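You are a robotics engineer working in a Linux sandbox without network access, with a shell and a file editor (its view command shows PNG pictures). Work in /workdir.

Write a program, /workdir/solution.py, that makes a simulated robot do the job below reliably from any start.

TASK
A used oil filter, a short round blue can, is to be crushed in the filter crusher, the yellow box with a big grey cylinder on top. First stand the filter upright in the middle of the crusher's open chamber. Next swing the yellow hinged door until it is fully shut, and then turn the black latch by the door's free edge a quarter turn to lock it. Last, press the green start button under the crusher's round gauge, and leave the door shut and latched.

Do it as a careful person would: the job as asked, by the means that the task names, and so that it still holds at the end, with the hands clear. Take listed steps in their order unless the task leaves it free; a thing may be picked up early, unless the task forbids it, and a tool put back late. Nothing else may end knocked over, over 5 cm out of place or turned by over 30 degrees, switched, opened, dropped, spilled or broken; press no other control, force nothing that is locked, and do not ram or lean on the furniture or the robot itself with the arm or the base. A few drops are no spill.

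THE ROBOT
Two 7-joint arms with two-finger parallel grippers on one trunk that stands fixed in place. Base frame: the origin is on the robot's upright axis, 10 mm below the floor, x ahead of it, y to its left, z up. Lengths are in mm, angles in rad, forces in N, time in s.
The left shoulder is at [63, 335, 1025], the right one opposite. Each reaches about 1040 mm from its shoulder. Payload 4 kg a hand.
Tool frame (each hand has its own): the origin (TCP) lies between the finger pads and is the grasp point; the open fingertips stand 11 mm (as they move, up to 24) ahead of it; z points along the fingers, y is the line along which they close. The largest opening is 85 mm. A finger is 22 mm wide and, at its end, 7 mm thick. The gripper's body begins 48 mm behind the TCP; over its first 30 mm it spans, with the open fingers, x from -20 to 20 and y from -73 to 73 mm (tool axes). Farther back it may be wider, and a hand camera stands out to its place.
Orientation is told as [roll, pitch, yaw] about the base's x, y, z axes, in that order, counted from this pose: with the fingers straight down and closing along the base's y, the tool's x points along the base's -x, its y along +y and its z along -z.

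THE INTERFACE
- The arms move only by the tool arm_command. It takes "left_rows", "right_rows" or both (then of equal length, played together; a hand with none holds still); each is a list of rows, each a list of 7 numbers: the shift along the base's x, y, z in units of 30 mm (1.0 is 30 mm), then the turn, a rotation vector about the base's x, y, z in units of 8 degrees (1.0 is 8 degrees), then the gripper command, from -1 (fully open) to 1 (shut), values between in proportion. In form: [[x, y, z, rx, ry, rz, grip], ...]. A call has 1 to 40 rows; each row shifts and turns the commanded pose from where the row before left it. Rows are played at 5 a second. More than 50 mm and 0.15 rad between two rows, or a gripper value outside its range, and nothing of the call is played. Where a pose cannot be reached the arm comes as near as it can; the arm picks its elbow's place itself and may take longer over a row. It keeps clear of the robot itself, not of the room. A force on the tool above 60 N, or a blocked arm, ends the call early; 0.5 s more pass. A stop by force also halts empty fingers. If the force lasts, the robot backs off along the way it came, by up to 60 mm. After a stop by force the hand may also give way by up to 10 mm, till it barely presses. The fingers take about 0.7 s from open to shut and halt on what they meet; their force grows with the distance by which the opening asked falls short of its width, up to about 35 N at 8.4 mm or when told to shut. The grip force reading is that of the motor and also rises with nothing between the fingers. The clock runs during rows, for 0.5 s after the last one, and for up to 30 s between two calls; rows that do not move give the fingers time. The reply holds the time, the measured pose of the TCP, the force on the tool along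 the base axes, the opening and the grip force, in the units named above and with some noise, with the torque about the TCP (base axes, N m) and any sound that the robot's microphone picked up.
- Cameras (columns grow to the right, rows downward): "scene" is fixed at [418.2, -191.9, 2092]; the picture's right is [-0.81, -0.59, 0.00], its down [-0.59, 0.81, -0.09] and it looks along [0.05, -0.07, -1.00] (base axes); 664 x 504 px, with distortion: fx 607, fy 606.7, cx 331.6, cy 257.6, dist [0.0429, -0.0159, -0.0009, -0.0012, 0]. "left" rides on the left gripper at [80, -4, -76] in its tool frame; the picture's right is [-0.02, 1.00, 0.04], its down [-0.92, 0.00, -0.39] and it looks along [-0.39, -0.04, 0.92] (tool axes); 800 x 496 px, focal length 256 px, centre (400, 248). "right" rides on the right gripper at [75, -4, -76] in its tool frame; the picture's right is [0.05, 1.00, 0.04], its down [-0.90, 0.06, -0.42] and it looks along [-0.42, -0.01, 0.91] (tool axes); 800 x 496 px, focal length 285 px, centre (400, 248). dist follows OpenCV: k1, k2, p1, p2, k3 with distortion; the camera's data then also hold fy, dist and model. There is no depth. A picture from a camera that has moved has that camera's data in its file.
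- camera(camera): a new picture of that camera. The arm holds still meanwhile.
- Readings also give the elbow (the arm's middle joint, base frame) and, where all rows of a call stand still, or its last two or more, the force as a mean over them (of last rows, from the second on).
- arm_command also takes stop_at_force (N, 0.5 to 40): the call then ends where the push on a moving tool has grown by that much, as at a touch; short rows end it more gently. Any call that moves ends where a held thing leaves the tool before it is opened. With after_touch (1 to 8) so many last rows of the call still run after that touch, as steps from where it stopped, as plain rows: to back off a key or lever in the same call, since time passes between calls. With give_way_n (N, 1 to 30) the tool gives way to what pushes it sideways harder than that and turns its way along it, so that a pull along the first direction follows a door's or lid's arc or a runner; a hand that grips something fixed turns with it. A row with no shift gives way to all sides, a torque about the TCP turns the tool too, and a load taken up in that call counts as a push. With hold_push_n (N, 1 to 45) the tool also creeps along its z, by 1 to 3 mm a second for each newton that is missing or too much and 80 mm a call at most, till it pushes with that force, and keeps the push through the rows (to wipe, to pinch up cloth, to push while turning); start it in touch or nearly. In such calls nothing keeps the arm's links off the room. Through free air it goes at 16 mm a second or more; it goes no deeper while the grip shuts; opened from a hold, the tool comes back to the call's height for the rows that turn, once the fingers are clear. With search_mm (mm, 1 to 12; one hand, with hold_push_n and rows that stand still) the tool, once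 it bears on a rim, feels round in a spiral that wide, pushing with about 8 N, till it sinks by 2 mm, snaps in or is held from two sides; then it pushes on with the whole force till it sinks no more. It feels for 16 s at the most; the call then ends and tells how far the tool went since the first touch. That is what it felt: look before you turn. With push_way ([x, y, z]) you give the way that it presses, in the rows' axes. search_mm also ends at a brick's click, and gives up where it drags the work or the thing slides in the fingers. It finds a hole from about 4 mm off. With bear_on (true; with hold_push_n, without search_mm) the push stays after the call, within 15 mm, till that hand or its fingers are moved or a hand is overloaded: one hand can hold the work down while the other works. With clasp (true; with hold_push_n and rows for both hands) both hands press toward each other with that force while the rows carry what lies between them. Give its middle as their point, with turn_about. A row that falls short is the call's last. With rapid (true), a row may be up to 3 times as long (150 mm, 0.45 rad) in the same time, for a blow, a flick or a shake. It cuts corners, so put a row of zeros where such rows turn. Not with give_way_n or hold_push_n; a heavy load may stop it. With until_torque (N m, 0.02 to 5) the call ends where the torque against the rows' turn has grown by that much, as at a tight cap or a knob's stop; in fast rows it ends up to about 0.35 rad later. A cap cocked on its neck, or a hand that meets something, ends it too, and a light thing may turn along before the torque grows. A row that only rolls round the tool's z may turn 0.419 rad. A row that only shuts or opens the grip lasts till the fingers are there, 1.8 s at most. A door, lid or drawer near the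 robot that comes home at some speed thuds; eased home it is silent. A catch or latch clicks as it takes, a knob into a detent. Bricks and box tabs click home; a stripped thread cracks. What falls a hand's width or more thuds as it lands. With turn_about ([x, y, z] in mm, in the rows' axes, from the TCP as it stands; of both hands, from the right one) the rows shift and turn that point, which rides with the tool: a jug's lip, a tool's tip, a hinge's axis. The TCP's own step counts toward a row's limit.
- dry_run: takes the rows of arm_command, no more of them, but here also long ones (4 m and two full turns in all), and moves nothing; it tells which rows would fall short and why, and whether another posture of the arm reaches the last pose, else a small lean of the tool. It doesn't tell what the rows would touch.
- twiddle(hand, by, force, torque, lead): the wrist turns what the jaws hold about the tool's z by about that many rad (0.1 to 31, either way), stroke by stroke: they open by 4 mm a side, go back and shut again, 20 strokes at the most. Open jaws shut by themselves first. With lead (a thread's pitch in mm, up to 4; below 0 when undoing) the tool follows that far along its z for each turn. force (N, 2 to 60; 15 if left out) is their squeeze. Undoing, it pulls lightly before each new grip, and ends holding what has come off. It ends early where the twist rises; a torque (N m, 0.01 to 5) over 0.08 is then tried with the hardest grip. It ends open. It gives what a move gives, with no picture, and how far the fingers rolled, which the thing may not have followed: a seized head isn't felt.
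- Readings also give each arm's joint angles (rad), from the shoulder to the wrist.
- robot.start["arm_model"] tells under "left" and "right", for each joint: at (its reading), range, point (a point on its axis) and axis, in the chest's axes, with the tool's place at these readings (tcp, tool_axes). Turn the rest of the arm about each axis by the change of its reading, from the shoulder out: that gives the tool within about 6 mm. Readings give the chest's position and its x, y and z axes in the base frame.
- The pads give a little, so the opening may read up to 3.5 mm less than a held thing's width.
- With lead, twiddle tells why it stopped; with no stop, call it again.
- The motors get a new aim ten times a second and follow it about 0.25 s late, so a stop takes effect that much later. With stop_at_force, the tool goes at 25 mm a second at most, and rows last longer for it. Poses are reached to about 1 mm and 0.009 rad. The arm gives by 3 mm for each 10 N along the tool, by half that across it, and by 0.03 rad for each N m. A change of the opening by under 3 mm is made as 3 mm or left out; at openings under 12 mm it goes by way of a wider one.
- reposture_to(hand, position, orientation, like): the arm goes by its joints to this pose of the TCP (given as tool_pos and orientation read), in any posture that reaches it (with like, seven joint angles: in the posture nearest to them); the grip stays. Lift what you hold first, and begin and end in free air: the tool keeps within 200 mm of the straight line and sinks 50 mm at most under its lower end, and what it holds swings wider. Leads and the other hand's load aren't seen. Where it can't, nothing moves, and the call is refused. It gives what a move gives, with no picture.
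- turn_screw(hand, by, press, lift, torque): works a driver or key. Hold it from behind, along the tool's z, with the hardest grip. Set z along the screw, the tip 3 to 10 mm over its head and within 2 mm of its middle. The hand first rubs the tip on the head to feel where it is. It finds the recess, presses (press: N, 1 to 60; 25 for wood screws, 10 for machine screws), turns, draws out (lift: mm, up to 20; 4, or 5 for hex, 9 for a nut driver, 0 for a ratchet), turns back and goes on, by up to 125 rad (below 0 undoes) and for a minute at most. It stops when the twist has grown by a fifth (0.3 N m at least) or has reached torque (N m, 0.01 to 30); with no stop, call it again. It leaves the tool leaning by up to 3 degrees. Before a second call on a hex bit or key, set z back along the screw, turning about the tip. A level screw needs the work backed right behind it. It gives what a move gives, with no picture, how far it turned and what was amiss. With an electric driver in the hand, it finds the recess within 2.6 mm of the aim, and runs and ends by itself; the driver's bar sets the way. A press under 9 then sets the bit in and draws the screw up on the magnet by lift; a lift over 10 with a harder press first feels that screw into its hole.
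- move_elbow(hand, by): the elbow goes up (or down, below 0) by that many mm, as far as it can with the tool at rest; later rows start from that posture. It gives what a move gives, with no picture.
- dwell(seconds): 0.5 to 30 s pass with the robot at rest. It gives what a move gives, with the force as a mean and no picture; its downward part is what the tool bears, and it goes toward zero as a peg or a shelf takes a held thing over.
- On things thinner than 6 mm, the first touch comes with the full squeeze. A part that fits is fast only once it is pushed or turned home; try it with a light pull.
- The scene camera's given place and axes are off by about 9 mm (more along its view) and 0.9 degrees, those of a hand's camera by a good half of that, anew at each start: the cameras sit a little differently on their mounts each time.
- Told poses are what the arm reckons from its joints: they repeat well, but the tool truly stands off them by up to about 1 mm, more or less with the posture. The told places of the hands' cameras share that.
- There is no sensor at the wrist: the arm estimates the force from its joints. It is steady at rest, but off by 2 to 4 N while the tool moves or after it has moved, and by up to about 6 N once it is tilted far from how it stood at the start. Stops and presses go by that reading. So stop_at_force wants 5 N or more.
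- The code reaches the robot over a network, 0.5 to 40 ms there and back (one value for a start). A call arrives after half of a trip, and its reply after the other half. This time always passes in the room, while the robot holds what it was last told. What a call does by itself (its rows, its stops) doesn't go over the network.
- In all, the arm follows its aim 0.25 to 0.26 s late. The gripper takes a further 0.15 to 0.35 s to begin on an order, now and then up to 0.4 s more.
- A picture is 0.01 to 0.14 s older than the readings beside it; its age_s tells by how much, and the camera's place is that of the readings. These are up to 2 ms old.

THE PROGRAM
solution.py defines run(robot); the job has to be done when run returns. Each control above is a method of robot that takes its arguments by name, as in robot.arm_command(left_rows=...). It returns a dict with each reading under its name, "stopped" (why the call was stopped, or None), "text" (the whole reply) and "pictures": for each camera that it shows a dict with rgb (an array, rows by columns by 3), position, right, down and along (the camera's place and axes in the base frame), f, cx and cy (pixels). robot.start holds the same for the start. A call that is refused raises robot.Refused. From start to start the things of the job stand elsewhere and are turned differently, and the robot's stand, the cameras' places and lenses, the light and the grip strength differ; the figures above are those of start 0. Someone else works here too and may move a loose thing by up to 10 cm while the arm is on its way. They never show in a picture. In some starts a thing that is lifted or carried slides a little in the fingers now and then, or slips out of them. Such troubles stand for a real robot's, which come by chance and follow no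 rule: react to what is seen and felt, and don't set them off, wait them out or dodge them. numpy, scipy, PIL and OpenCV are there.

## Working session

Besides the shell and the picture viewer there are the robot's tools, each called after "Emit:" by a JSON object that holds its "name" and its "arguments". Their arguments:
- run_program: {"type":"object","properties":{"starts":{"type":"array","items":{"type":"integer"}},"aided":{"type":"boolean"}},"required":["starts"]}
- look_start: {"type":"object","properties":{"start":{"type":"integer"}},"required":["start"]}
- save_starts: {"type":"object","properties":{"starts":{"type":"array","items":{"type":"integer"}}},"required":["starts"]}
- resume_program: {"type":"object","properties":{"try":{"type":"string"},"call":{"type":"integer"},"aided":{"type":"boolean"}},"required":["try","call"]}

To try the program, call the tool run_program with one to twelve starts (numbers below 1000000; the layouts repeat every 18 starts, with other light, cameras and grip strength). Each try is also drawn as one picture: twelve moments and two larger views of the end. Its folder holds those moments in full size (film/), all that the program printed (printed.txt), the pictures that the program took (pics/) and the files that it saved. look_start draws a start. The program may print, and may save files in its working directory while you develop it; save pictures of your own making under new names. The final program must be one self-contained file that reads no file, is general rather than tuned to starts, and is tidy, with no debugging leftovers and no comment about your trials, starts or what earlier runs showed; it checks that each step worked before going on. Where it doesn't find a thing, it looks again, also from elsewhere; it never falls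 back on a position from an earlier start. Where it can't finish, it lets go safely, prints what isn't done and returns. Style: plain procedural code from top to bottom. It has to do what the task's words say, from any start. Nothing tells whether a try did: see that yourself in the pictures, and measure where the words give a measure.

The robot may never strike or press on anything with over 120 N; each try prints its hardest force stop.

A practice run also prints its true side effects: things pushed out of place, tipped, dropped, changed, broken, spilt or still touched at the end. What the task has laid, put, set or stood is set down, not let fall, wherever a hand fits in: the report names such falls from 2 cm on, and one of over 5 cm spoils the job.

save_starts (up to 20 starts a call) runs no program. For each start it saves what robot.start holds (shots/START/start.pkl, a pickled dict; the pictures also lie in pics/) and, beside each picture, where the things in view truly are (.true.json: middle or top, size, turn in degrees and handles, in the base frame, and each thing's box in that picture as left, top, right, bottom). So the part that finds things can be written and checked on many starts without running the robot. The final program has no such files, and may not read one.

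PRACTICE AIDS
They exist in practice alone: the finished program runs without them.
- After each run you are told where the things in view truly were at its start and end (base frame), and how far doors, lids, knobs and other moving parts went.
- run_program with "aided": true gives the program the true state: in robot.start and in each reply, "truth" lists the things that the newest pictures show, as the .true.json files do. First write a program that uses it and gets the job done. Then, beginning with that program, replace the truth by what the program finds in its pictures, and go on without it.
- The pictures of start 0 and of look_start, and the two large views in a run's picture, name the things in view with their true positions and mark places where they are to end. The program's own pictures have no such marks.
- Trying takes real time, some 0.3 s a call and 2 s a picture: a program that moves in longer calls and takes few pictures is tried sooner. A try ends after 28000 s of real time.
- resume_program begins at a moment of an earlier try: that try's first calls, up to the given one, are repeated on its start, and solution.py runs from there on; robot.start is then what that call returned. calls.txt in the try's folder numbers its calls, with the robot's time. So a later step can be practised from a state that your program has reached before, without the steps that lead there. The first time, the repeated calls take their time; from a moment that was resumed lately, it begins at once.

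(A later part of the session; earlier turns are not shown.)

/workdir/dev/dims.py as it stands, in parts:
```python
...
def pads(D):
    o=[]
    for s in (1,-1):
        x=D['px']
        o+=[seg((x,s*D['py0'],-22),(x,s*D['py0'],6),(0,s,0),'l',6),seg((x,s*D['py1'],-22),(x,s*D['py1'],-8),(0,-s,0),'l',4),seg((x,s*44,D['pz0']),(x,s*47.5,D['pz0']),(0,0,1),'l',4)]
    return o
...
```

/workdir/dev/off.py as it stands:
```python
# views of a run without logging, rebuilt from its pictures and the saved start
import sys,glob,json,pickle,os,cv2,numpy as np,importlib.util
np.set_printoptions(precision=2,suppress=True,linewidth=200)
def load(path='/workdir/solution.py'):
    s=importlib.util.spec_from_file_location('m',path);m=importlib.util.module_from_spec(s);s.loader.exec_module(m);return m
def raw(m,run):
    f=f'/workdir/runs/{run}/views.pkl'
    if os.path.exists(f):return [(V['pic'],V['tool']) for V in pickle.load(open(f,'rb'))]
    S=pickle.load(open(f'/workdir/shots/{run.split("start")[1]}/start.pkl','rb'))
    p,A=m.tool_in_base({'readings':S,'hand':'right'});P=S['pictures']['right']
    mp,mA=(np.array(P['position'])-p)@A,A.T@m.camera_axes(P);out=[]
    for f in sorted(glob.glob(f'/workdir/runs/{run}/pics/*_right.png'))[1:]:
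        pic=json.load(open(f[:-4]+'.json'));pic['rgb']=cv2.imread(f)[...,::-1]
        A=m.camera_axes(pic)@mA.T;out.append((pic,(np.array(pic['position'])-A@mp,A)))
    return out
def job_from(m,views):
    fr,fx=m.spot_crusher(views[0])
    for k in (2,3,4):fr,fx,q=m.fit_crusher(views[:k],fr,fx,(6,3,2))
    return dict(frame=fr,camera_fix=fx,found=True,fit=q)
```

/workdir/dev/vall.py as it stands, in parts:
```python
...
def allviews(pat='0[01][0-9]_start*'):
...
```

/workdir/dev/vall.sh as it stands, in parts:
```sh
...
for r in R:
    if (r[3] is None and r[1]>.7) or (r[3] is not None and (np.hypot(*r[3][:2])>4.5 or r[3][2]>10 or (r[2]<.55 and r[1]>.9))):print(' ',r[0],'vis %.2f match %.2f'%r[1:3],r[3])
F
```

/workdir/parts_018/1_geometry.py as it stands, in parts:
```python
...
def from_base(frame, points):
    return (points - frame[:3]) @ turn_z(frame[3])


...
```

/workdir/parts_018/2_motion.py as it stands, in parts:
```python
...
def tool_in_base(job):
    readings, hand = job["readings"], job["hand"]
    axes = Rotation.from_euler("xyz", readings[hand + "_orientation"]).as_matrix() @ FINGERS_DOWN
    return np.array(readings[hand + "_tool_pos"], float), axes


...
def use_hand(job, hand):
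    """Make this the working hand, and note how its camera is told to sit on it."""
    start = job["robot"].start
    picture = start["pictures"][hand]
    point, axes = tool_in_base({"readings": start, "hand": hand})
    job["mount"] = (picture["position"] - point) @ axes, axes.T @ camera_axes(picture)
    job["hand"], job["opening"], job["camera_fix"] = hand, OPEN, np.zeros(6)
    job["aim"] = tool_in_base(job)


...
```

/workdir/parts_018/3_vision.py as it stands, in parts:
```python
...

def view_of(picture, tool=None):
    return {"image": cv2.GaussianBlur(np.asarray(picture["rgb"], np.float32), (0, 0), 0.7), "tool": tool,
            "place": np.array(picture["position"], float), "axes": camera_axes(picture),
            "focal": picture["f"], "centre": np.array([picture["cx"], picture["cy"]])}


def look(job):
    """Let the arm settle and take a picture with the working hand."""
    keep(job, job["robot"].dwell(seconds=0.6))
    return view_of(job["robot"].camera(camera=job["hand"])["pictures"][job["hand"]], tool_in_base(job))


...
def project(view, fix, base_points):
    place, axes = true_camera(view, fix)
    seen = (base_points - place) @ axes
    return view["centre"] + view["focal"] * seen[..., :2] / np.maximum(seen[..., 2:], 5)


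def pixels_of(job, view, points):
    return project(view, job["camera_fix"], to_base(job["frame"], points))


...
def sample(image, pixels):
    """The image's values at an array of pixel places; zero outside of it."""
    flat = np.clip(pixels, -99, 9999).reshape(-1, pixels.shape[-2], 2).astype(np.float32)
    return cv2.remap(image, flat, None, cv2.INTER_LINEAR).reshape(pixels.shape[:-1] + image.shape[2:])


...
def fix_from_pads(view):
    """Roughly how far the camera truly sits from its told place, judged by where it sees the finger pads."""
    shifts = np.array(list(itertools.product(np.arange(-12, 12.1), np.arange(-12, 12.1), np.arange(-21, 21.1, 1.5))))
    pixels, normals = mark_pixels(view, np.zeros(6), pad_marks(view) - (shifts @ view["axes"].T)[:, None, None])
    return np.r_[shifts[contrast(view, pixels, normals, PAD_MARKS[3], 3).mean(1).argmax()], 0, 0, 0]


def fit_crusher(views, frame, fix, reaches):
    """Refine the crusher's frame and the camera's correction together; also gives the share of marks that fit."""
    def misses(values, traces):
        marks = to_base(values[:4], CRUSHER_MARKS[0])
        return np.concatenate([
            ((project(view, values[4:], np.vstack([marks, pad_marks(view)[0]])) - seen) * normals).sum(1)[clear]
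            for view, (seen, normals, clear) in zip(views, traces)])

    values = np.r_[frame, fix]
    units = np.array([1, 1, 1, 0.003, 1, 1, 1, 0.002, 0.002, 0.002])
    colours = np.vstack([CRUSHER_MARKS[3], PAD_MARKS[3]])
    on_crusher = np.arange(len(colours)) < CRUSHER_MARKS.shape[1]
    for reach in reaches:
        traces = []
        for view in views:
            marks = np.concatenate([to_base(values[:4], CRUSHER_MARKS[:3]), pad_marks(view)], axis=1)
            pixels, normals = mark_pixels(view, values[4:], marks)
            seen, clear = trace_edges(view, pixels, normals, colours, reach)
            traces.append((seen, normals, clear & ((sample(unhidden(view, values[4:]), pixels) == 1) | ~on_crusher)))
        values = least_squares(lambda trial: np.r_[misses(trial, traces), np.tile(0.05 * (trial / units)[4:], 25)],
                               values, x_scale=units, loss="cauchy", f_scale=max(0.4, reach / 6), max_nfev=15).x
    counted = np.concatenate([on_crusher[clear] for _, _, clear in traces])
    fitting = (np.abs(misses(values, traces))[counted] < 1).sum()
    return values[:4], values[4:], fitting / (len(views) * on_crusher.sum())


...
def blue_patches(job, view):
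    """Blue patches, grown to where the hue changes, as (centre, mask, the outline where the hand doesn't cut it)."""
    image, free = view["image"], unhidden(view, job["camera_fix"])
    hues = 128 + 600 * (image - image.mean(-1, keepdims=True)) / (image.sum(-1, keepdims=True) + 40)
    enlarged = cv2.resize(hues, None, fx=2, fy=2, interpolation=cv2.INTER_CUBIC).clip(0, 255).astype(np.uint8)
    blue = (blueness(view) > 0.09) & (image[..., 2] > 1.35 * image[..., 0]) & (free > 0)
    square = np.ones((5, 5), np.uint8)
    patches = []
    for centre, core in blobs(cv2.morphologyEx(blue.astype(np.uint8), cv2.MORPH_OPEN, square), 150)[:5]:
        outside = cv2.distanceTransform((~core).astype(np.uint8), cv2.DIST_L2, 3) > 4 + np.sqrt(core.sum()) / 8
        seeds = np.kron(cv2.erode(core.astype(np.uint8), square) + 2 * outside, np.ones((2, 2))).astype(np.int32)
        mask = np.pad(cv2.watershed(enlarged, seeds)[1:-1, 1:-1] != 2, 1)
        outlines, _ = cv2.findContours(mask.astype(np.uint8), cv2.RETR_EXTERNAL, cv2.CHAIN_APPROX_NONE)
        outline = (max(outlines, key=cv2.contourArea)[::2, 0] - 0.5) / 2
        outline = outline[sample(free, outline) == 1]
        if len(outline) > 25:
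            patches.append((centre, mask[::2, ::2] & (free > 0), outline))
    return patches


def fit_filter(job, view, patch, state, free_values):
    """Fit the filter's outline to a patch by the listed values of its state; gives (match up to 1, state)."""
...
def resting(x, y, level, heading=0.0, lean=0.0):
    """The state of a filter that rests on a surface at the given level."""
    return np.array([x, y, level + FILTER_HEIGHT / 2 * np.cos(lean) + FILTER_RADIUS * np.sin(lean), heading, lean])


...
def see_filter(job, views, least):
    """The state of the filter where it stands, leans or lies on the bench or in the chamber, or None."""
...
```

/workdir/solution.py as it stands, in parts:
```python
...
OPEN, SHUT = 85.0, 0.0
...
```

View /tmp/m.png

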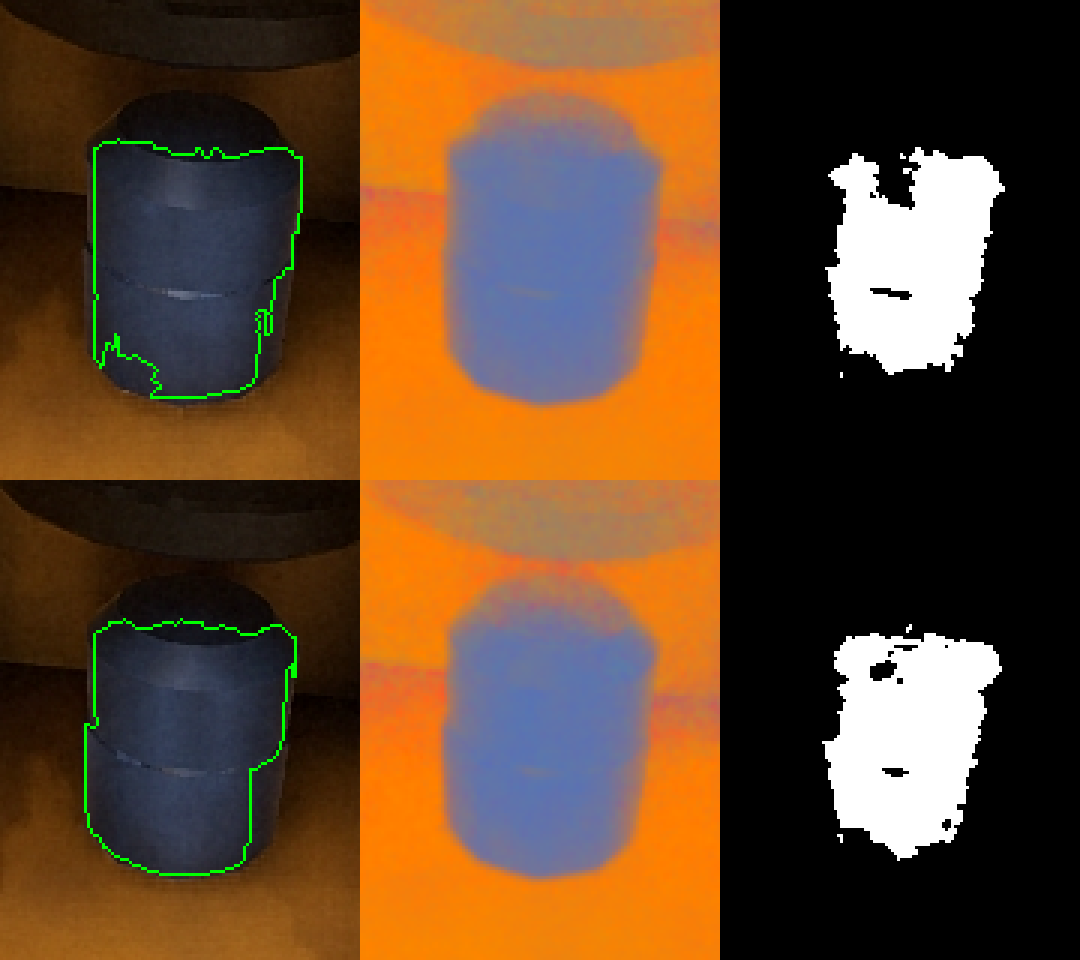

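```bash
cd /workdir/dev; cat > cache.py <<'EOF'
from off import *
from multiprocessing import Pool
m=load()
def one(run):
    f=f'/workdir/runs/{run}/job.pkl'
    if os.path.exists(f):return
    R=raw(m,run);job=job_from(m,[m.view_of(*r) for r in R[:4]]);pickle.dump(job,open(f,'wb'))
if __name__=='__main__':
    runs=[os.path.basename(d) for p in sys.argv[1:] for d in sorted(glob.glob(f'/workdir/runs/{p}_start*'))]
    Pool(2).map(one,runs)
EOF
ls -d ../runs/* | sed 's/.*runs.//; s/_start.*//' | uniq -c | tr '\n' ' '; OMP_NUM_THREADS=1 python3 cache.py 010 011 012 018 019 021; python3 - <<'EOF'
from off import *
m=load()
for f in sorted(glob.glob('/workdir/runs/*/job.pkl')):
    run=f.split('/')[-2];job=pickle.load(open(f,'rb'));R=raw(m,run);V=[m.view_of(*r) for r in R]
    def pad(v):
        p,A=v['tool'];pts=np.array([(11,s*46.8,z) for s in(1,-1) for z in np.linspace(-22,-8,8)])
        return np.median(m.sample(v['image'],m.project(v,job['camera_fix'],p+pts@A.T)),0)
    def gauge(v):
        a=np.arange(0,6.28,.1);pts=m.GAUGE+np.vstack([np.c_[0*a,np.cos(a),np.sin(a)]*r for r in(10,15,20)])
        return np.median(m.sample(v['image'],m.pixels_of(job,v,pts)),0)
    ch=[v for v in V[4:] if np.linalg.norm(m.from_base(job['frame'],v['tool'][0])-[-220,-8,115])<22]
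    if not ch:continue
    v=ch[-1];pts=np.array([(-33,y,z) for y in range(-15,16,5) for z in range(15,70,5)],float)
    c=np.median(m.sample(v['image'],m.pixels_of(job,v,pts)),0)
    mt=max([m.fit_filter(job,v,p,m.resting(0,0,0),[0,1])[0] for p in m.blue_patches(job,v)],default=0)
    bl=lambda c:(c[2]-(c[0]+c[1])/2)/(c.sum()+20)
    P,G=pad(V[0]),gauge(V[3])
    print(run.ljust(14),'pad',P.round(),'gauge',G.round(),'can',c.round(),'blue %.2f pad %.2f gauge %.2f match %.2f'%(bl(c),bl(c/P*P.mean()),bl(c/G*G.mean()),mt))
EOF
```

```text
      1 002       1 004       1 005       1 006       9 007       9 008       1 009       1 010       6 011       6 012       6 013       3 014       5 015       2 016       2 017      12 018       7 019       1 020      12 021 010_start1     pad [115.  99.  87.] gauge [202. 180. 160.] can [38. 48. 77.] blue 0.19 pad 0.25 gauge 0.24 match 0.75
011_start0     pad [116. 111.  94.] gauge [163. 158. 127.] can [ 54.  75. 114.] blue 0.19 pad 0.25 gauge 0.27 match 0.71
011_start14    pad [133. 115. 107.] gauge [235. 211. 188.] can [39. 49. 78.] blue 0.18 pad 0.23 gauge 0.24 match 0.74
011_start2     pad [115. 109. 105.] gauge [200. 193. 187.] can [31. 42. 75.] blue 0.23 pad 0.25 gauge 0.24 match 0.96
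011_start3     pad [112. 116. 100.] gauge [179. 185. 159.] can [40. 55. 92.] blue 0.21 pad 0.26 gauge 0.26 match 0.67
011_start7     pad [107. 100.  95.] gauge [159. 148. 138.] can [33. 43. 76.] blue 0.22 pad 0.25 gauge 0.25 match 0.60
011_start8     pad [139. 123. 104.] gauge [174. 153. 125.] can [46. 57. 86.] blue 0.17 pad 0.24 gauge 0.26 match 0.58
012_start13    pad [94. 89. 79.] gauge [167. 161. 143.] can [34. 47. 82.] blue 0.22 pad 0.27 gauge 0.27 match 0.81
012_start16    pad [115. 115. 102.] gauge [181. 181. 151.] can [44. 58. 89.] blue 0.18 pad 0.22 gauge 0.24 match 0.94
012_start3     pad [115. 119. 102.] gauge [181. 188. 161.] can [43. 59. 99.] blue 0.22 pad 0.26 gauge 0.26 match 0.76
012_start4     pad [125. 118. 110.] gauge [197. 187. 170.] can [39. 58. 86.] blue 0.18 pad 0.22 gauge 0.22 match 0.83
012_start5     pad [ 95. 102. 104.] gauge [147. 160. 158.] can [32. 54. 94.] blue 0.25 pad 0.24 gauge 0.25 match 0.86
012_start7     pad [108. 101.  95.] gauge [174. 162. 150.] can [35. 43. 74.] blue 0.20 pad 0.23 gauge 0.24 match 0.61
018_start100   pad [136. 138. 130.] gauge [192. 198. 182.] can [36. 56. 93.] blue 0.23 pad 0.25 gauge 0.25 match 0.86
018_start101   pad [120. 119. 107.] gauge [168. 166. 147.] can [36. 55. 92.] blue 0.23 pad 0.27 gauge 0.27 match 0.68
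018_start102   pad [124. 113. 104.] gauge [220. 210. 191.] can [ 44.  60. 101.] blue 0.22 pad 0.26 gauge 0.26 match 0.73
018_start103   pad [108.  95.  90.] gauge [196. 174. 162.] can [28. 36. 69.] blue 0.24 pad 0.28 gauge 0.28 match 0.88
018_start104   pad [117. 106. 108.] gauge [246. 226. 226.] can [31. 40. 69.] blue 0.21 pad 0.22 gauge 0.22 match 0.96
018_start105   pad [119. 105.  95.] gauge [191. 169. 153.] can [38. 52. 77.] blue 0.17 pad 0.22 gauge 0.22 match 0.65
018_start106   pad [110. 104. 103.] gauge [173. 163. 157.] can [39. 55. 90.] blue 0.21 pad 0.22 gauge 0.23 match 0.90
018_start107   pad [104.  99.  97.] gauge [177. 171. 173.] can [35. 55. 94.] blue 0.24 pad 0.25 gauge 0.24 match 0.95
018_start108   pad [119. 110.  96.] gauge [229. 210. 184.] can [37. 49. 84.] blue 0.22 pad 0.28 gauge 0.28 match 0.61
018_start109   pad [110. 101.  97.] gauge [218. 199. 193.] can [46. 54. 96.] blue 0.21 pad 0.24 gauge 0.24 match 0.94
018_start110   pad [115. 113. 113.] gauge [156. 151. 144.] can [34. 45. 83.] blue 0.23 pad 0.24 gauge 0.26 match 0.70
018_start111   pad [113. 107. 102.] gauge [197. 189. 176.] can [47. 56. 95.] blue 0.20 pad 0.22 gauge 0.23 match 0.73
019_start100   pad [137. 139. 131.] gauge [193. 199. 183.] can [35. 55. 91.] blue 0.23 pad 0.25 gauge 0.25 match 0.95
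019_start112   pad [122. 119. 108.] gauge [197. 199. 171.] can [41. 52. 82.] blue 0.18 pad 0.22 gauge 0.23 match 0.70
019_start113   pad [119. 124. 116.] gauge [167. 178. 162.] can [36. 57. 99.] blue 0.25 pad 0.26 gauge 0.27 match 0.66
019_start114   pad [121. 108.  96.] gauge [200. 183. 161.] can [42. 53. 86.] blue 0.19 pad 0.25 gauge 0.25 match 0.65
019_start115   pad [114. 109. 105.] gauge [206. 198. 185.] can [35. 52. 82.] blue 0.20 pad 0.22 gauge 0.23 match 0.73
019_start116   pad [86. 88. 89.] gauge [123. 124. 118.] can [27. 40. 75.] blue 0.26 pad 0.25 gauge 0.27 match 0.63
019_start117   pad [124. 123. 108.] gauge [197. 197. 176.] can [38. 53. 78.] blue 0.17 pad 0.22 gauge 0.21 match 0.66
021_start1008  pad [136. 125. 116.] gauge [224. 207. 190.] can [42. 49. 86.] blue 0.21 pad 0.24 gauge 0.25 match 0.67
021_start1009  pad [114. 120. 124.] gauge [183. 194. 197.] can [ 39.  65. 114.] blue 0.26 pad 0.24 gauge 0.25 match 0.76
021_start1010  pad [129. 109.  88.] gauge [240. 210. 171.] can [54. 61. 83.] blue 0.12 pad 0.21 gauge 0.21 match 0.39
021_start1011  pad [135. 135. 113.] gauge [200. 198. 162.] can [34. 56. 75.] blue 0.16 pad 0.22 gauge 0.23 match 0.75
021_start1012  pad [119. 100.  95.] gauge [219. 190. 182.] can [43. 57. 87.] blue 0.18 pad 0.22 gauge 0.21 match 0.72
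021_start1013  pad [107. 101.  91.] gauge [213. 209. 190.] can [33. 49. 74.] blue 0.19 pad 0.23 gauge 0.22 match 0.73
021_start1014  pad [120. 109. 105.] gauge [194. 180. 179.] can [ 40.  66. 119.] blue 0.27 pad 0.30 gauge 0.28 match 0.65
021_start1015  pad [139. 126. 108.] gauge [222. 208. 175.] can [52. 67. 94.] blue 0.15 pad 0.22 gauge 0.22 match 0.57
021_start1016  pad [117. 113. 106.] gauge [205. 200. 188.] can [32. 40. 69.] blue 0.20 pad 0.23 gauge 0.23 match 0.61
021_start1017  pad [111.  99.  95.] gauge [186. 166. 152.] can [40. 46. 75.] blue 0.18 pad 0.21 gauge 0.22 match 0.66
021_start1018  pad [132. 124. 122.] gauge [206. 195. 187.] can [37. 42. 69.] blue 0.18 pad 0.19 gauge 0.20 match 0.92
021_start1019  pad [109.  98.  85.] gauge [181. 163. 137.] can [38. 49. 76.] blue 0.18 pad 0.25 gauge 0.25 match 0.62
```

```bash
cd /workdir/dev; python3 - <<'EOF'
from off import *
m=load()
for f in sorted(glob.glob('/workdir/runs/021*/job.pkl'))+sorted(glob.glob('/workdir/runs/01[012]*/job.pkl')):
    run=f.split('/')[-2];job=pickle.load(open(f,'rb'));R=raw(m,run);V=[m.view_of(*r) for r in R[:4]]
    def pad(v,fix):
        p,A=v['tool'];pts=np.array([(11,s*46.8,z) for s in(1,-1) for z in np.linspace(-22,-8,8)])
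        c=np.median(m.sample(v['image'],m.project(v,fix,p+pts@A.T)),0);return np.r_[c/c.mean(),c.mean()]
    S=pickle.load(open(f'/workdir/shots/{run.split("start")[1]}/start.pkl','rb'))
    v0=m.view_of(S['pictures']['right'],m.tool_in_base({'readings':S,'hand':'right'}))
    print(run,pad(v0,m.fix_from_pads(v0)),pad(V[0],m.fix_from_pads(V[0])),pad(V[3],job['camera_fix']))
EOF
```

```text
021_start1008 [  1.09   0.99   0.92 115.81] [  1.08   0.99   0.93 125.28] [  1.09   0.99   0.92 125.18]
021_start1009 [  0.93   1.01   1.05 108.99] [  0.96   1.     1.04 119.48] [  0.96   1.01   1.03 113.85]
021_start1010 [  1.18   1.01   0.81 124.18] [  1.18   1.     0.81 108.71] [  1.18   1.     0.81 116.31]
021_start1011 [  1.05   1.06   0.89 127.82] [  1.06   1.06   0.89 126.9 ] [  1.06   1.06   0.88 114.99]
021_start1012 [  1.12   0.96   0.93 115.15] [  1.13   0.96   0.91 104.52] [  1.13   0.96   0.91 111.88]
021_start1013 [  1.07   1.01   0.91 108.05] [ 1.08  1.02  0.91 99.67] [  1.08   1.01   0.91 105.91]
021_start1014 [  1.05   0.97   0.98 122.81] [  1.07   0.97   0.95 112.27] [  1.08   0.97   0.95 121.3 ]
021_start1015 [  1.1    1.02   0.88 118.86] [  1.12   1.01   0.87 124.17] [  1.12   1.02   0.86 108.23]
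021_start1016 [  1.04   1.     0.96 123.43] [  1.05   1.01   0.94 112.91] [  1.04   1.01   0.95 123.28]
021_start1017 [  1.08   0.98   0.94 102.25] [  1.09   0.97   0.94 101.82] [  1.1    0.98   0.92 105.77]
021_start1018 [  1.05   0.98   0.96 101.13] [  1.05   0.98   0.97 126.33] [  1.06   0.99   0.95 125.63]
021_start1019 [ 1.13  1.01  0.87 92.09] [ 1.13  1.01  0.87 97.42] [ 1.13  1.01  0.86 95.69]
010_start1 [  1.14   0.98   0.88 112.41] [  1.15   0.98   0.87 100.16] [  1.16   0.98   0.86 110.98]
011_start0 [  1.05   1.04   0.91 137.05] [  1.08   1.04   0.88 106.96] [ 1.1   1.03  0.87 99.11]
011_start14 [  1.11   0.97   0.92 129.26] [  1.13   0.97   0.9  117.86] [  1.14   0.97   0.89 110.03]
011_start2 [  1.03   0.99   0.97 111.74] [  1.05   0.99   0.96 109.85] [  1.04   0.99   0.96 117.73]
011_start3 [  1.01   1.06   0.93 117.2 ] [  1.03   1.06   0.91 108.82] [ 1.03  1.06  0.92 98.71]
011_start7 [  1.04   1.     0.96 112.12] [  1.06   1.     0.94 100.17] [ 1.07  1.    0.93 90.79]
011_start8 [  1.11   1.01   0.88 137.34] [  1.14   1.01   0.85 121.58] [ 1.15  1.01  0.85 99.55]
012_start13 [  1.04   1.02   0.94 113.94] [ 1.07  1.01  0.91 87.96] [ 1.08  1.01  0.91 96.24]
012_start16 [  1.03   1.04   0.93 121.7 ] [  1.04   1.04   0.92 110.37] [  1.05   1.04   0.91 105.35]
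012_start3 [  1.01   1.06   0.93 117.2 ] [  1.03   1.06   0.91 112.31] [ 1.03  1.06  0.92 97.93]
012_start4 [  1.04   1.     0.96 129.26] [  1.06   1.     0.94 119.  ] [  1.07   1.     0.92 113.22]
012_start5 [  0.93   1.02   1.05 109.96] [ 0.94  1.02  1.04 99.86] [  0.95   1.02   1.03 109.32]
012_start7 [  1.04   1.     0.96 112.12] [  1.06   1.     0.95 102.25] [ 1.06  1.01  0.93 98.55]
```

```bash
cd /workdir; cp -r parts parts_021; python3 - <<'EOF'
from dev.sub import sub
sub('3_vision.py',[
('''def view_of(picture, tool=None):
    return {"image": cv2.GaussianBlur(np.asarray(picture["rgb"], np.float32), (0, 0), 0.7), "tool": tool,
''','''def view_of(picture, tool=None, gains=1.0):
    return {"image": cv2.GaussianBlur(np.float32(np.asarray(picture["rgb"]) * gains), (0, 0), 0.7), "tool": tool,
'''),
('''    return view_of(job["robot"].camera(camera=job["hand"])["pictures"][job["hand"]], tool_in_base(job))
''','''    return view_of(job["robot"].camera(camera=job["hand"])["pictures"][job["hand"]], tool_in_base(job), job["gains"])
'''),
('''def fit_crusher(views, frame, fix, reaches):
''','''def white_balance(view):
    """The gains for red, green and blue that take the colour cast off the grey flanks of the open finger pads."""
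    point, axes = view["tool"]
    flanks = np.array([(11, side * 46.8, z) for side in (1, -1) for z in range(-22, -7, 2)])
    grey = np.median(sample(view["image"], project(view, fix_from_pads(view), point + flanks @ axes.T)), axis=0) + 1
    return np.clip(grey.mean() / grey, 0.7, 1.4)


def fit_crusher(views, frame, fix, reaches):
'''),
])
sub('2_motion.py',[
('''    """Make this the working hand, and note how its camera is told to sit on it."""
''','''    """Make this the working hand, and note how its camera is told to sit on it and how it tints its pictures."""
'''),
('''    job["hand"], job["opening"], job["camera_fix"] = hand, OPEN, np.zeros(6)
''','''    job["gains"] = white_balance(view_of(picture, (point, axes)))
    job["hand"], job["opening"], job["camera_fix"] = hand, OPEN, np.zeros(6)
'''),
])
EOF
./build.sh; cd dev; cat vz.py | head -30; cat > mkset.py <<'EOF'
# benchmark set: (name, job, pic, tool, gains, true state or None, visible share)
import off, pickle, glob, numpy as np
from vall import *
M=off.load();out=[];G={};RAW={}
def gains(run):
    if run not in G:
        RAW.clear();RAW[run]=off.raw(M,run);G[run]=M.white_balance(M.view_of(*RAW[run][0]))
    return G[run]
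for a,job,v,st,vis in allviews('0[01][0-9]_start*'):
    run,k=a.split('.');g=gains(run);pic,tool=RAW[run][int(k)];out.append((a,job,pic,tool,g,st,vis))
for f in sorted(glob.glob('/workdir/runs/*/job.pkl')):
    run=f.split('/')[-2]
    if run<'018':continue
    job=pickle.load(open(f,'rb'));g=gains(run)
    for k,(pic,tool) in enumerate(RAW[run]):
        if k>3 and np.linalg.norm(M.from_base(job['frame'],tool[0])-[-220,-8,115])<22 and abs(tool[1][2,2])<.3:
            out.append((f'{run}.{k}',job,pic,tool,g,None,1))
pickle.dump(out,open('/tmp/set.pkl','wb'));print(len(out))
EOF
python3 mkset.py
cat > bench.py <<'EOF'
from off import *
from multiprocessing import Pool
SET=pickle.load(open('/tmp/set.pkl','rb'))
def variant(subs):
    s=open('/workdir/solution.py').read()
    for a,b in subs:
        assert a in s,a
        s=s.replace(a,b)
    import types;m=types.ModuleType('m');exec(s,m.__dict__);return m
def one(i):
    a,job,pic,tool,g,st,vis=SET[i];v=m.view_of(pic,tool,g*TINT if WB else 1.0)
    fits=[];ff=m.fit_filter
    def w(*x):
        r=ff(*x);fits.append(r);return r
    m.fit_filter=w;s=m.see_filter(job,[v],0.3);m.fit_filter=ff
    known=st is not None;st=st if known else m.resting(0,0,0)
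    if s is None:return (a,vis,0,None,st,known)
    ax=lambda s:m.Rotation.from_euler('ZY',s[3:]).apply([0,0,1])
    return (a,vis,[f[0] for f in fits if f[1] is s][0],np.r_[s[:2]-st[:2],np.degrees(np.arccos(np.clip(ax(s)@ax(st),-1,1)))],st,known)
def bench(name,subs=(),wb=True,tint=1,show=True):
    global m,WB,TINT
    m=variant(subs);WB=wb;TINT=np.array(tint)
    with Pool(2) as P:R=P.map(one,range(len(SET)),4)
    print('==',name)
    for name,f in (('bench',lambda r:r[4][4]<.3 and r[4][2]<30),('chamber',lambda r:r[4][2]>30 and r[5]),('chamber?',lambda r:not r[5]),('lying',lambda r:r[4][4]>.3)):
        G=[r for r in R if f(r) and r[1]>.9];S=[r for r in G if r[3] is not None]
        print('  ',name,len(G),len(S),'match',np.percentile([r[2] for r in S],[0,10,50]),'err',np.percentile([np.hypot(*r[3][:2]) for r in S],[50,90,100]),'bias',np.median([r[3][:2] for r in S],0))
    for r in R:
        if show and((r[3] is None and r[1]>.7) or (r[3] is not None and (np.hypot(*r[3][:2])>5.5 or r[3][2]>10 or (r[2]<.55 and r[1]>.9)))):print('     ',r[0],'vis %.2f match %.2f'%r[1:3],r[3])
    return R
EOF
OMP_NUM_THREADS=1 python3 - <<'EOF'
from bench import *
bench('old',wb=False)
bench('wb')
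bench('wb/4',[('np.sqrt(core.sum()) / 8','np.sqrt(core.sum()) / 4')])
EOF
```

```text
from vf import *
ims=[]
def get(a):
    r,k=a.split('.');V=pickle.load(open(f'/workdir/runs/{r}/views.pkl','rb'))[int(k)]
    return V,m.view_of(V['pic'],V['tool']),dict(frame=V['frame'],camera_fix=V['fix'],door=V['door'],found=True)
if __name__=='__main__':
  for a in sys.argv[1:]:
    V,v,job=get(a)
    F=m.from_base(job['frame'],np.array(V['truth']['used oil filter']['centre'])) if 'used oil filter' in V['truth'] else np.array([0,0,25])
    px=m.pixels_of(job,v,m.filter_points(np.r_[F[:2],F[2]+20,0,0]));c=(px.max(0)+px.min(0))/2;r=np.ptp(px,axis=0).max()*.75;S=160/r
    M=np.array([[S,0,160-S*c[0]],[0,S,160-S*c[1]]])
    im=cv2.warpAffine(v['image'],M,(320,320),flags=cv2.INTER_CUBIC);R,G,B=np.moveaxis(im,-1,0);bl=(B-(R+G)/2)/(R+G+B+20)
    im=(255*(np.clip(im,0,255)/255)**.6).astype(np.uint8)
    for _,mask,o in m.blue_patches(job,v):
        for p in o: cv2.circle(im,tuple(((p-c)*S+160).astype(int).tolist()),1,(255,0,0),-1)
    cv2.polylines(im,[cv2.convexHull(((px-c)*S+160).astype(np.int32))],True,(0,255,0))
    cv2.putText(im,a,(5,20),0,.6,(255,255,255),1);ims+=[im,cv2.applyColorMap(np.clip(128+bl*320,0,255).astype(np.uint8),cv2.COLORMAP_JET)]
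    print(a,F,m.see_filter(job,[v],0.3))
  while len(ims)%4:ims.append(ims[0]*0)
  cv2.imwrite('/tmp/m.png',np.vstack([np.hstack(ims[i:i+4]) for i in range(0,len(ims),4)])[...,::-1])
443
== old
   bench 176 176 match [0.47 0.91 0.97] err [0.86 1.72 3.57] bias [ 0.24 -0.11]
   chamber 32 30 match [0.58 0.61 0.78] err [1.21 2.5  4.4 ] bias [-0.05 -0.01]
   chamber? 33 33 match [0.35 0.58 0.7 ] err [1.58 2.93 6.6 ] bias [-0.12 -0.17]
   lying 70 64 match [0.31 0.76 0.96] err [ 1.35  2.61 13.45] bias [-0.65 -0.44]
      007_start8.1 vis 1.00 match 0.47 [-2.92 -1.52  0.  ]
      008_start9.2 vis 0.06 match 0.40 [ 24.9  -68.94   0.  ]
      010_start1.9 vis 1.00 match 0.00 None
      010_start1.10 vis 1.00 match 0.00 None
      011_start8.1 vis 1.00 match 0.47 [-3.08 -1.2   0.  ]
      013_start0.6 vis 0.25 match 0.33 [ 8.31 -7.13 90.  ]
      013_start0.13 vis 0.50 match 0.41 [ 6.58 -2.98 90.  ]
      014_start0.6 vis 0.25 match 0.38 [ 9.18 -4.4  90.  ]
      015_start10.11 vis 1.00 match 0.00 None
      015_start10.14 vis 1.00 match 0.00 None
      015_start5.6 vis 0.50 match 0.35 [10.62 -1.65 90.  ]
      015_start5.9 vis 1.00 match 0.00 None
      016_start10.11 vis 1.00 match 0.00 None
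      016_start7.6 vis 0.93 match 0.41 [-12.33  -5.39  40.14]
      016_start7.7 vis 1.00 match 0.46 [-3.8  -2.56 40.14]
      016_start7.8 vis 1.00 match 0.77 [-3.8  -3.87 13.58]
      016_start7.11 vis 1.00 match 0.35 [-2.53  1.78 40.14]
      016_start7.13 vis 1.00 match 0.00 None
      016_start7.14 vis 1.00 match 0.40 [-4.55 -7.54 40.14]
      016_start7.16 vis 1.00 match 0.31 [-3.19 -7.79 40.14]
      016_start7.17 vis 1.00 match 0.00 None
      021_start1010.7 vis 1.00 match 0.35 [ 5.19 -4.08  0.  ]
      021_start1010.8 vis 1.00 match 0.41 [ 1.51 -1.53  0.  ]
      021_start1010.11 vis 1.00 match 0.39 [ 0.72 -2.05  0.  ]
== wb
   bench 176 176 match [0.47 0.91 0.97] err [0.86 1.69 3.63] bias [ 0.23 -0.12]
   chamber 32 30 match [0.59 0.63 0.92] err [1.29 2.58 4.51] bias [ 0.07 -0.02]
   chamber? 33 33 match [0.62 0.64 0.83] err [1.69 3.17 4.88] bias [-0.67 -0.25]
   lying 70 67 match [0.34 0.75 0.96] err [1.24 2.58 8.65] bias [-0.69 -0.45]
      007_start8.1 vis 1.00 match 0.47 [-3.2  -1.72  0.  ]
      008_start9.2 vis 0.06 match 0.39 [ 20.21 -56.73   0.  ]
      010_start1.9 vis 1.00 match 0.00 None
      010_start1.10 vis 1.00 match 0.00 None
      011_start8.1 vis 1.00 match 0.47 [-2.91 -1.14  0.  ]
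      013_start0.13 vis 0.50 match 0.45 [ 6.65 -3.04 90.  ]
      015_start10.14 vis 1.00 match 0.00 None
      015_start5.6 vis 0.50 match 0.40 [10.03 -0.79 90.  ]
      016_start7.6 vis 0.93 match 0.75 [-2.29 -3.29 13.58]
      016_start7.7 vis 1.00 match 0.43 [-3.44 -2.2  40.14]
      016_start7.8 vis 1.00 match 0.77 [-3.95 -3.81 13.58]
      016_start7.11 vis 1.00 match 0.34 [-2.4   1.72 40.14]
      016_start7.13 vis 1.00 match 0.00 None
      016_start7.14 vis 1.00 match 0.36 [-2.93 -6.2  40.14]
      016_start7.16 vis 1.00 match 0.34 [-2.91 -8.15 40.14]
      016_start7.17 vis 1.00 match 0.00 None
== wb/4
   bench 176 176 match [0.47 0.91 0.97] err [0.88 1.7  3.64] bias [ 0.21 -0.12]
   chamber 32 30 match [0.59 0.63 0.92] err [1.33 2.46 4.51] bias [ 0.06 -0.03]
   chamber? 33 33 match [0.63 0.65 0.91] err [1.69 3.17 4.85] bias [-0.49 -0.23]
   lying 70 66 match [0.33 0.9  0.96] err [1.19 2.25 5.49] bias [-0.65 -0.43]
      007_start8.1 vis 1.00 match 0.48 [-3.19 -1.76  0.  ]
      008_start9.2 vis 0.06 match 0.39 [ 20.35 -57.11   0.  ]
      010_start1.9 vis 1.00 match 0.00 None
      010_start1.10 vis 1.00 match 0.00 None
      011_start8.1 vis 1.00 match 0.47 [-2.91 -1.14  0.  ]
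      013_start0.13 vis 0.50 match 0.44 [ 6.6  -3.41 90.  ]
      015_start5.6 vis 0.50 match 0.41 [10.29 -0.83 90.  ]
      016_start7.6 vis 0.93 match 0.78 [-2.05 -3.09 13.58]
      016_start7.7 vis 1.00 match 0.37 [-3.26 -2.19 40.14]
      016_start7.8 vis 1.00 match 0.77 [-3.95 -3.81 13.58]
      016_start7.11 vis 1.00 match 0.33 [-2.34  1.88 40.14]
      016_start7.13 vis 1.00 match 0.00 None
      016_start7.14 vis 1.00 match 0.00 None
      016_start7.16 vis 1.00 match 0.00 None
      016_start7.17 vis 1.00 match 0.00 None
```

```bash
cd /workdir/dev; OMP_NUM_THREADS=1 python3 - <<'EOF'
from bench import *
import bench as B
S4=[('np.sqrt(core.sum()) / 8','np.sqrt(core.sum()) / 4')]
bench('warm/4',S4,tint=(1.07,1,.93),show=False)
bench('cool/4',S4,tint=(.95,1,1.05),show=False)
bench('/3',[('np.sqrt(core.sum()) / 8','np.sqrt(core.sum()) / 3')],show=False)
bench('/4 hue400',S4+[('128 + 600','128 + 350')],show=False)
R=bench('wb/4',S4,show=False);m=B.m
L=sorted([(r[2],i) for i,r in enumerate(R) if r[4][2]>30 and r[1]>.9])[:14]
ims=[]
for mt,i in L:
    a,job,pic,tool,g,st,vis=SET[i];v=m.view_of(pic,tool,g)
    c=m.pixels_of(job,v,np.array([[0,0,45.]]))[0];S=2.2
    im=cv2.warpAffine(v['image'],np.array([[S,0,110-S*c[0]],[0,S,160-S*c[1]]]),(220,320),flags=cv2.INTER_CUBIC);im=(255*(np.clip(im,0,255)/255)**.6).astype(np.uint8)
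    for p in m.blue_patches(job,v):
        for q in p[2]:cv2.circle(im,tuple(((q-c)*S+[110,160]).astype(int).tolist()),1,(0,255,0),-1)
    cv2.putText(im,'%s %.2f'%(a,mt),(2,15),0,.5,(255,255,255),1);ims.append(im)
cv2.imwrite('/tmp/m.png',np.vstack([np.hstack(ims[i:i+7]) for i in (0,7)])[...,::-1])
EOF
```

```text
== warm/4
   bench 176 176 match [0.46 0.92 0.97] err [0.87 1.74 3.54] bias [ 0.26 -0.08]
   chamber 32 30 match [0.55 0.62 0.92] err [1.21 2.53 4.31] bias [ 0.28 -0.04]
   chamber? 33 33 match [0.62 0.66 0.9 ] err [1.62 3.02 4.78] bias [-0.5 -0.2]
   lying 70 63 match [0.38 0.88 0.96] err [1.22 2.23 6.76] bias [-0.59 -0.45]
== cool/4
   bench 176 176 match [0.47 0.92 0.97] err [0.86 1.71 3.71] bias [ 0.15 -0.18]
   chamber 32 30 match [0.63 0.64 0.91] err [1.32 2.36 4.66] bias [0.05 0.05]
   chamber? 33 33 match [0.62 0.66 0.91] err [1.64 3.01 4.83] bias [-0.48 -0.17]
   lying 70 64 match [0.31 0.83 0.96] err [1.21 2.29 6.04] bias [-0.63 -0.46]
== /3
   bench 176 176 match [0.47 0.91 0.97] err [0.88 1.7  3.64] bias [ 0.21 -0.13]
   chamber 32 30 match [0.59 0.66 0.92] err [1.33 2.41 4.51] bias [ 0.06 -0.02]
   chamber? 33 33 match [0.63 0.65 0.91] err [1.69 3.17 4.85] bias [-0.49 -0.23]
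   lying 70 65 match [0.33 0.9  0.96] err [1.2  2.18 5.49] bias [-0.62 -0.42]
== /4 hue400
   bench 176 176 match [0.47 0.93 0.97] err [0.9  1.71 3.6 ] bias [ 0.22 -0.13]
   chamber 32 30 match [0.59 0.64 0.91] err [1.26 2.45 4.57] bias [ 0.02 -0.01]
   chamber? 33 33 match [0.64 0.68 0.88] err [1.61 2.9  4.92] bias [-0.51 -0.33]
   lying 70 68 match [0.3  0.81 0.96] err [1.27 2.51 9.06] bias [-0.72 -0.4 ]
== wb/4
   bench 176 176 match [0.47 0.91 0.97] err [0.88 1.7  3.64] bias [ 0.21 -0.12]
   chamber 32 30 match [0.59 0.63 0.92] err [1.33 2.46 4.51] bias [ 0.06 -0.03]
   chamber? 33 33 match [0.63 0.65 0.91] err [1.69 3.17 4.85] bias [-0.49 -0.23]
   lying 70 66 match [0.33 0.9  0.96] err [1.19 2.25 5.49] bias [-0.65 -0.43]
```

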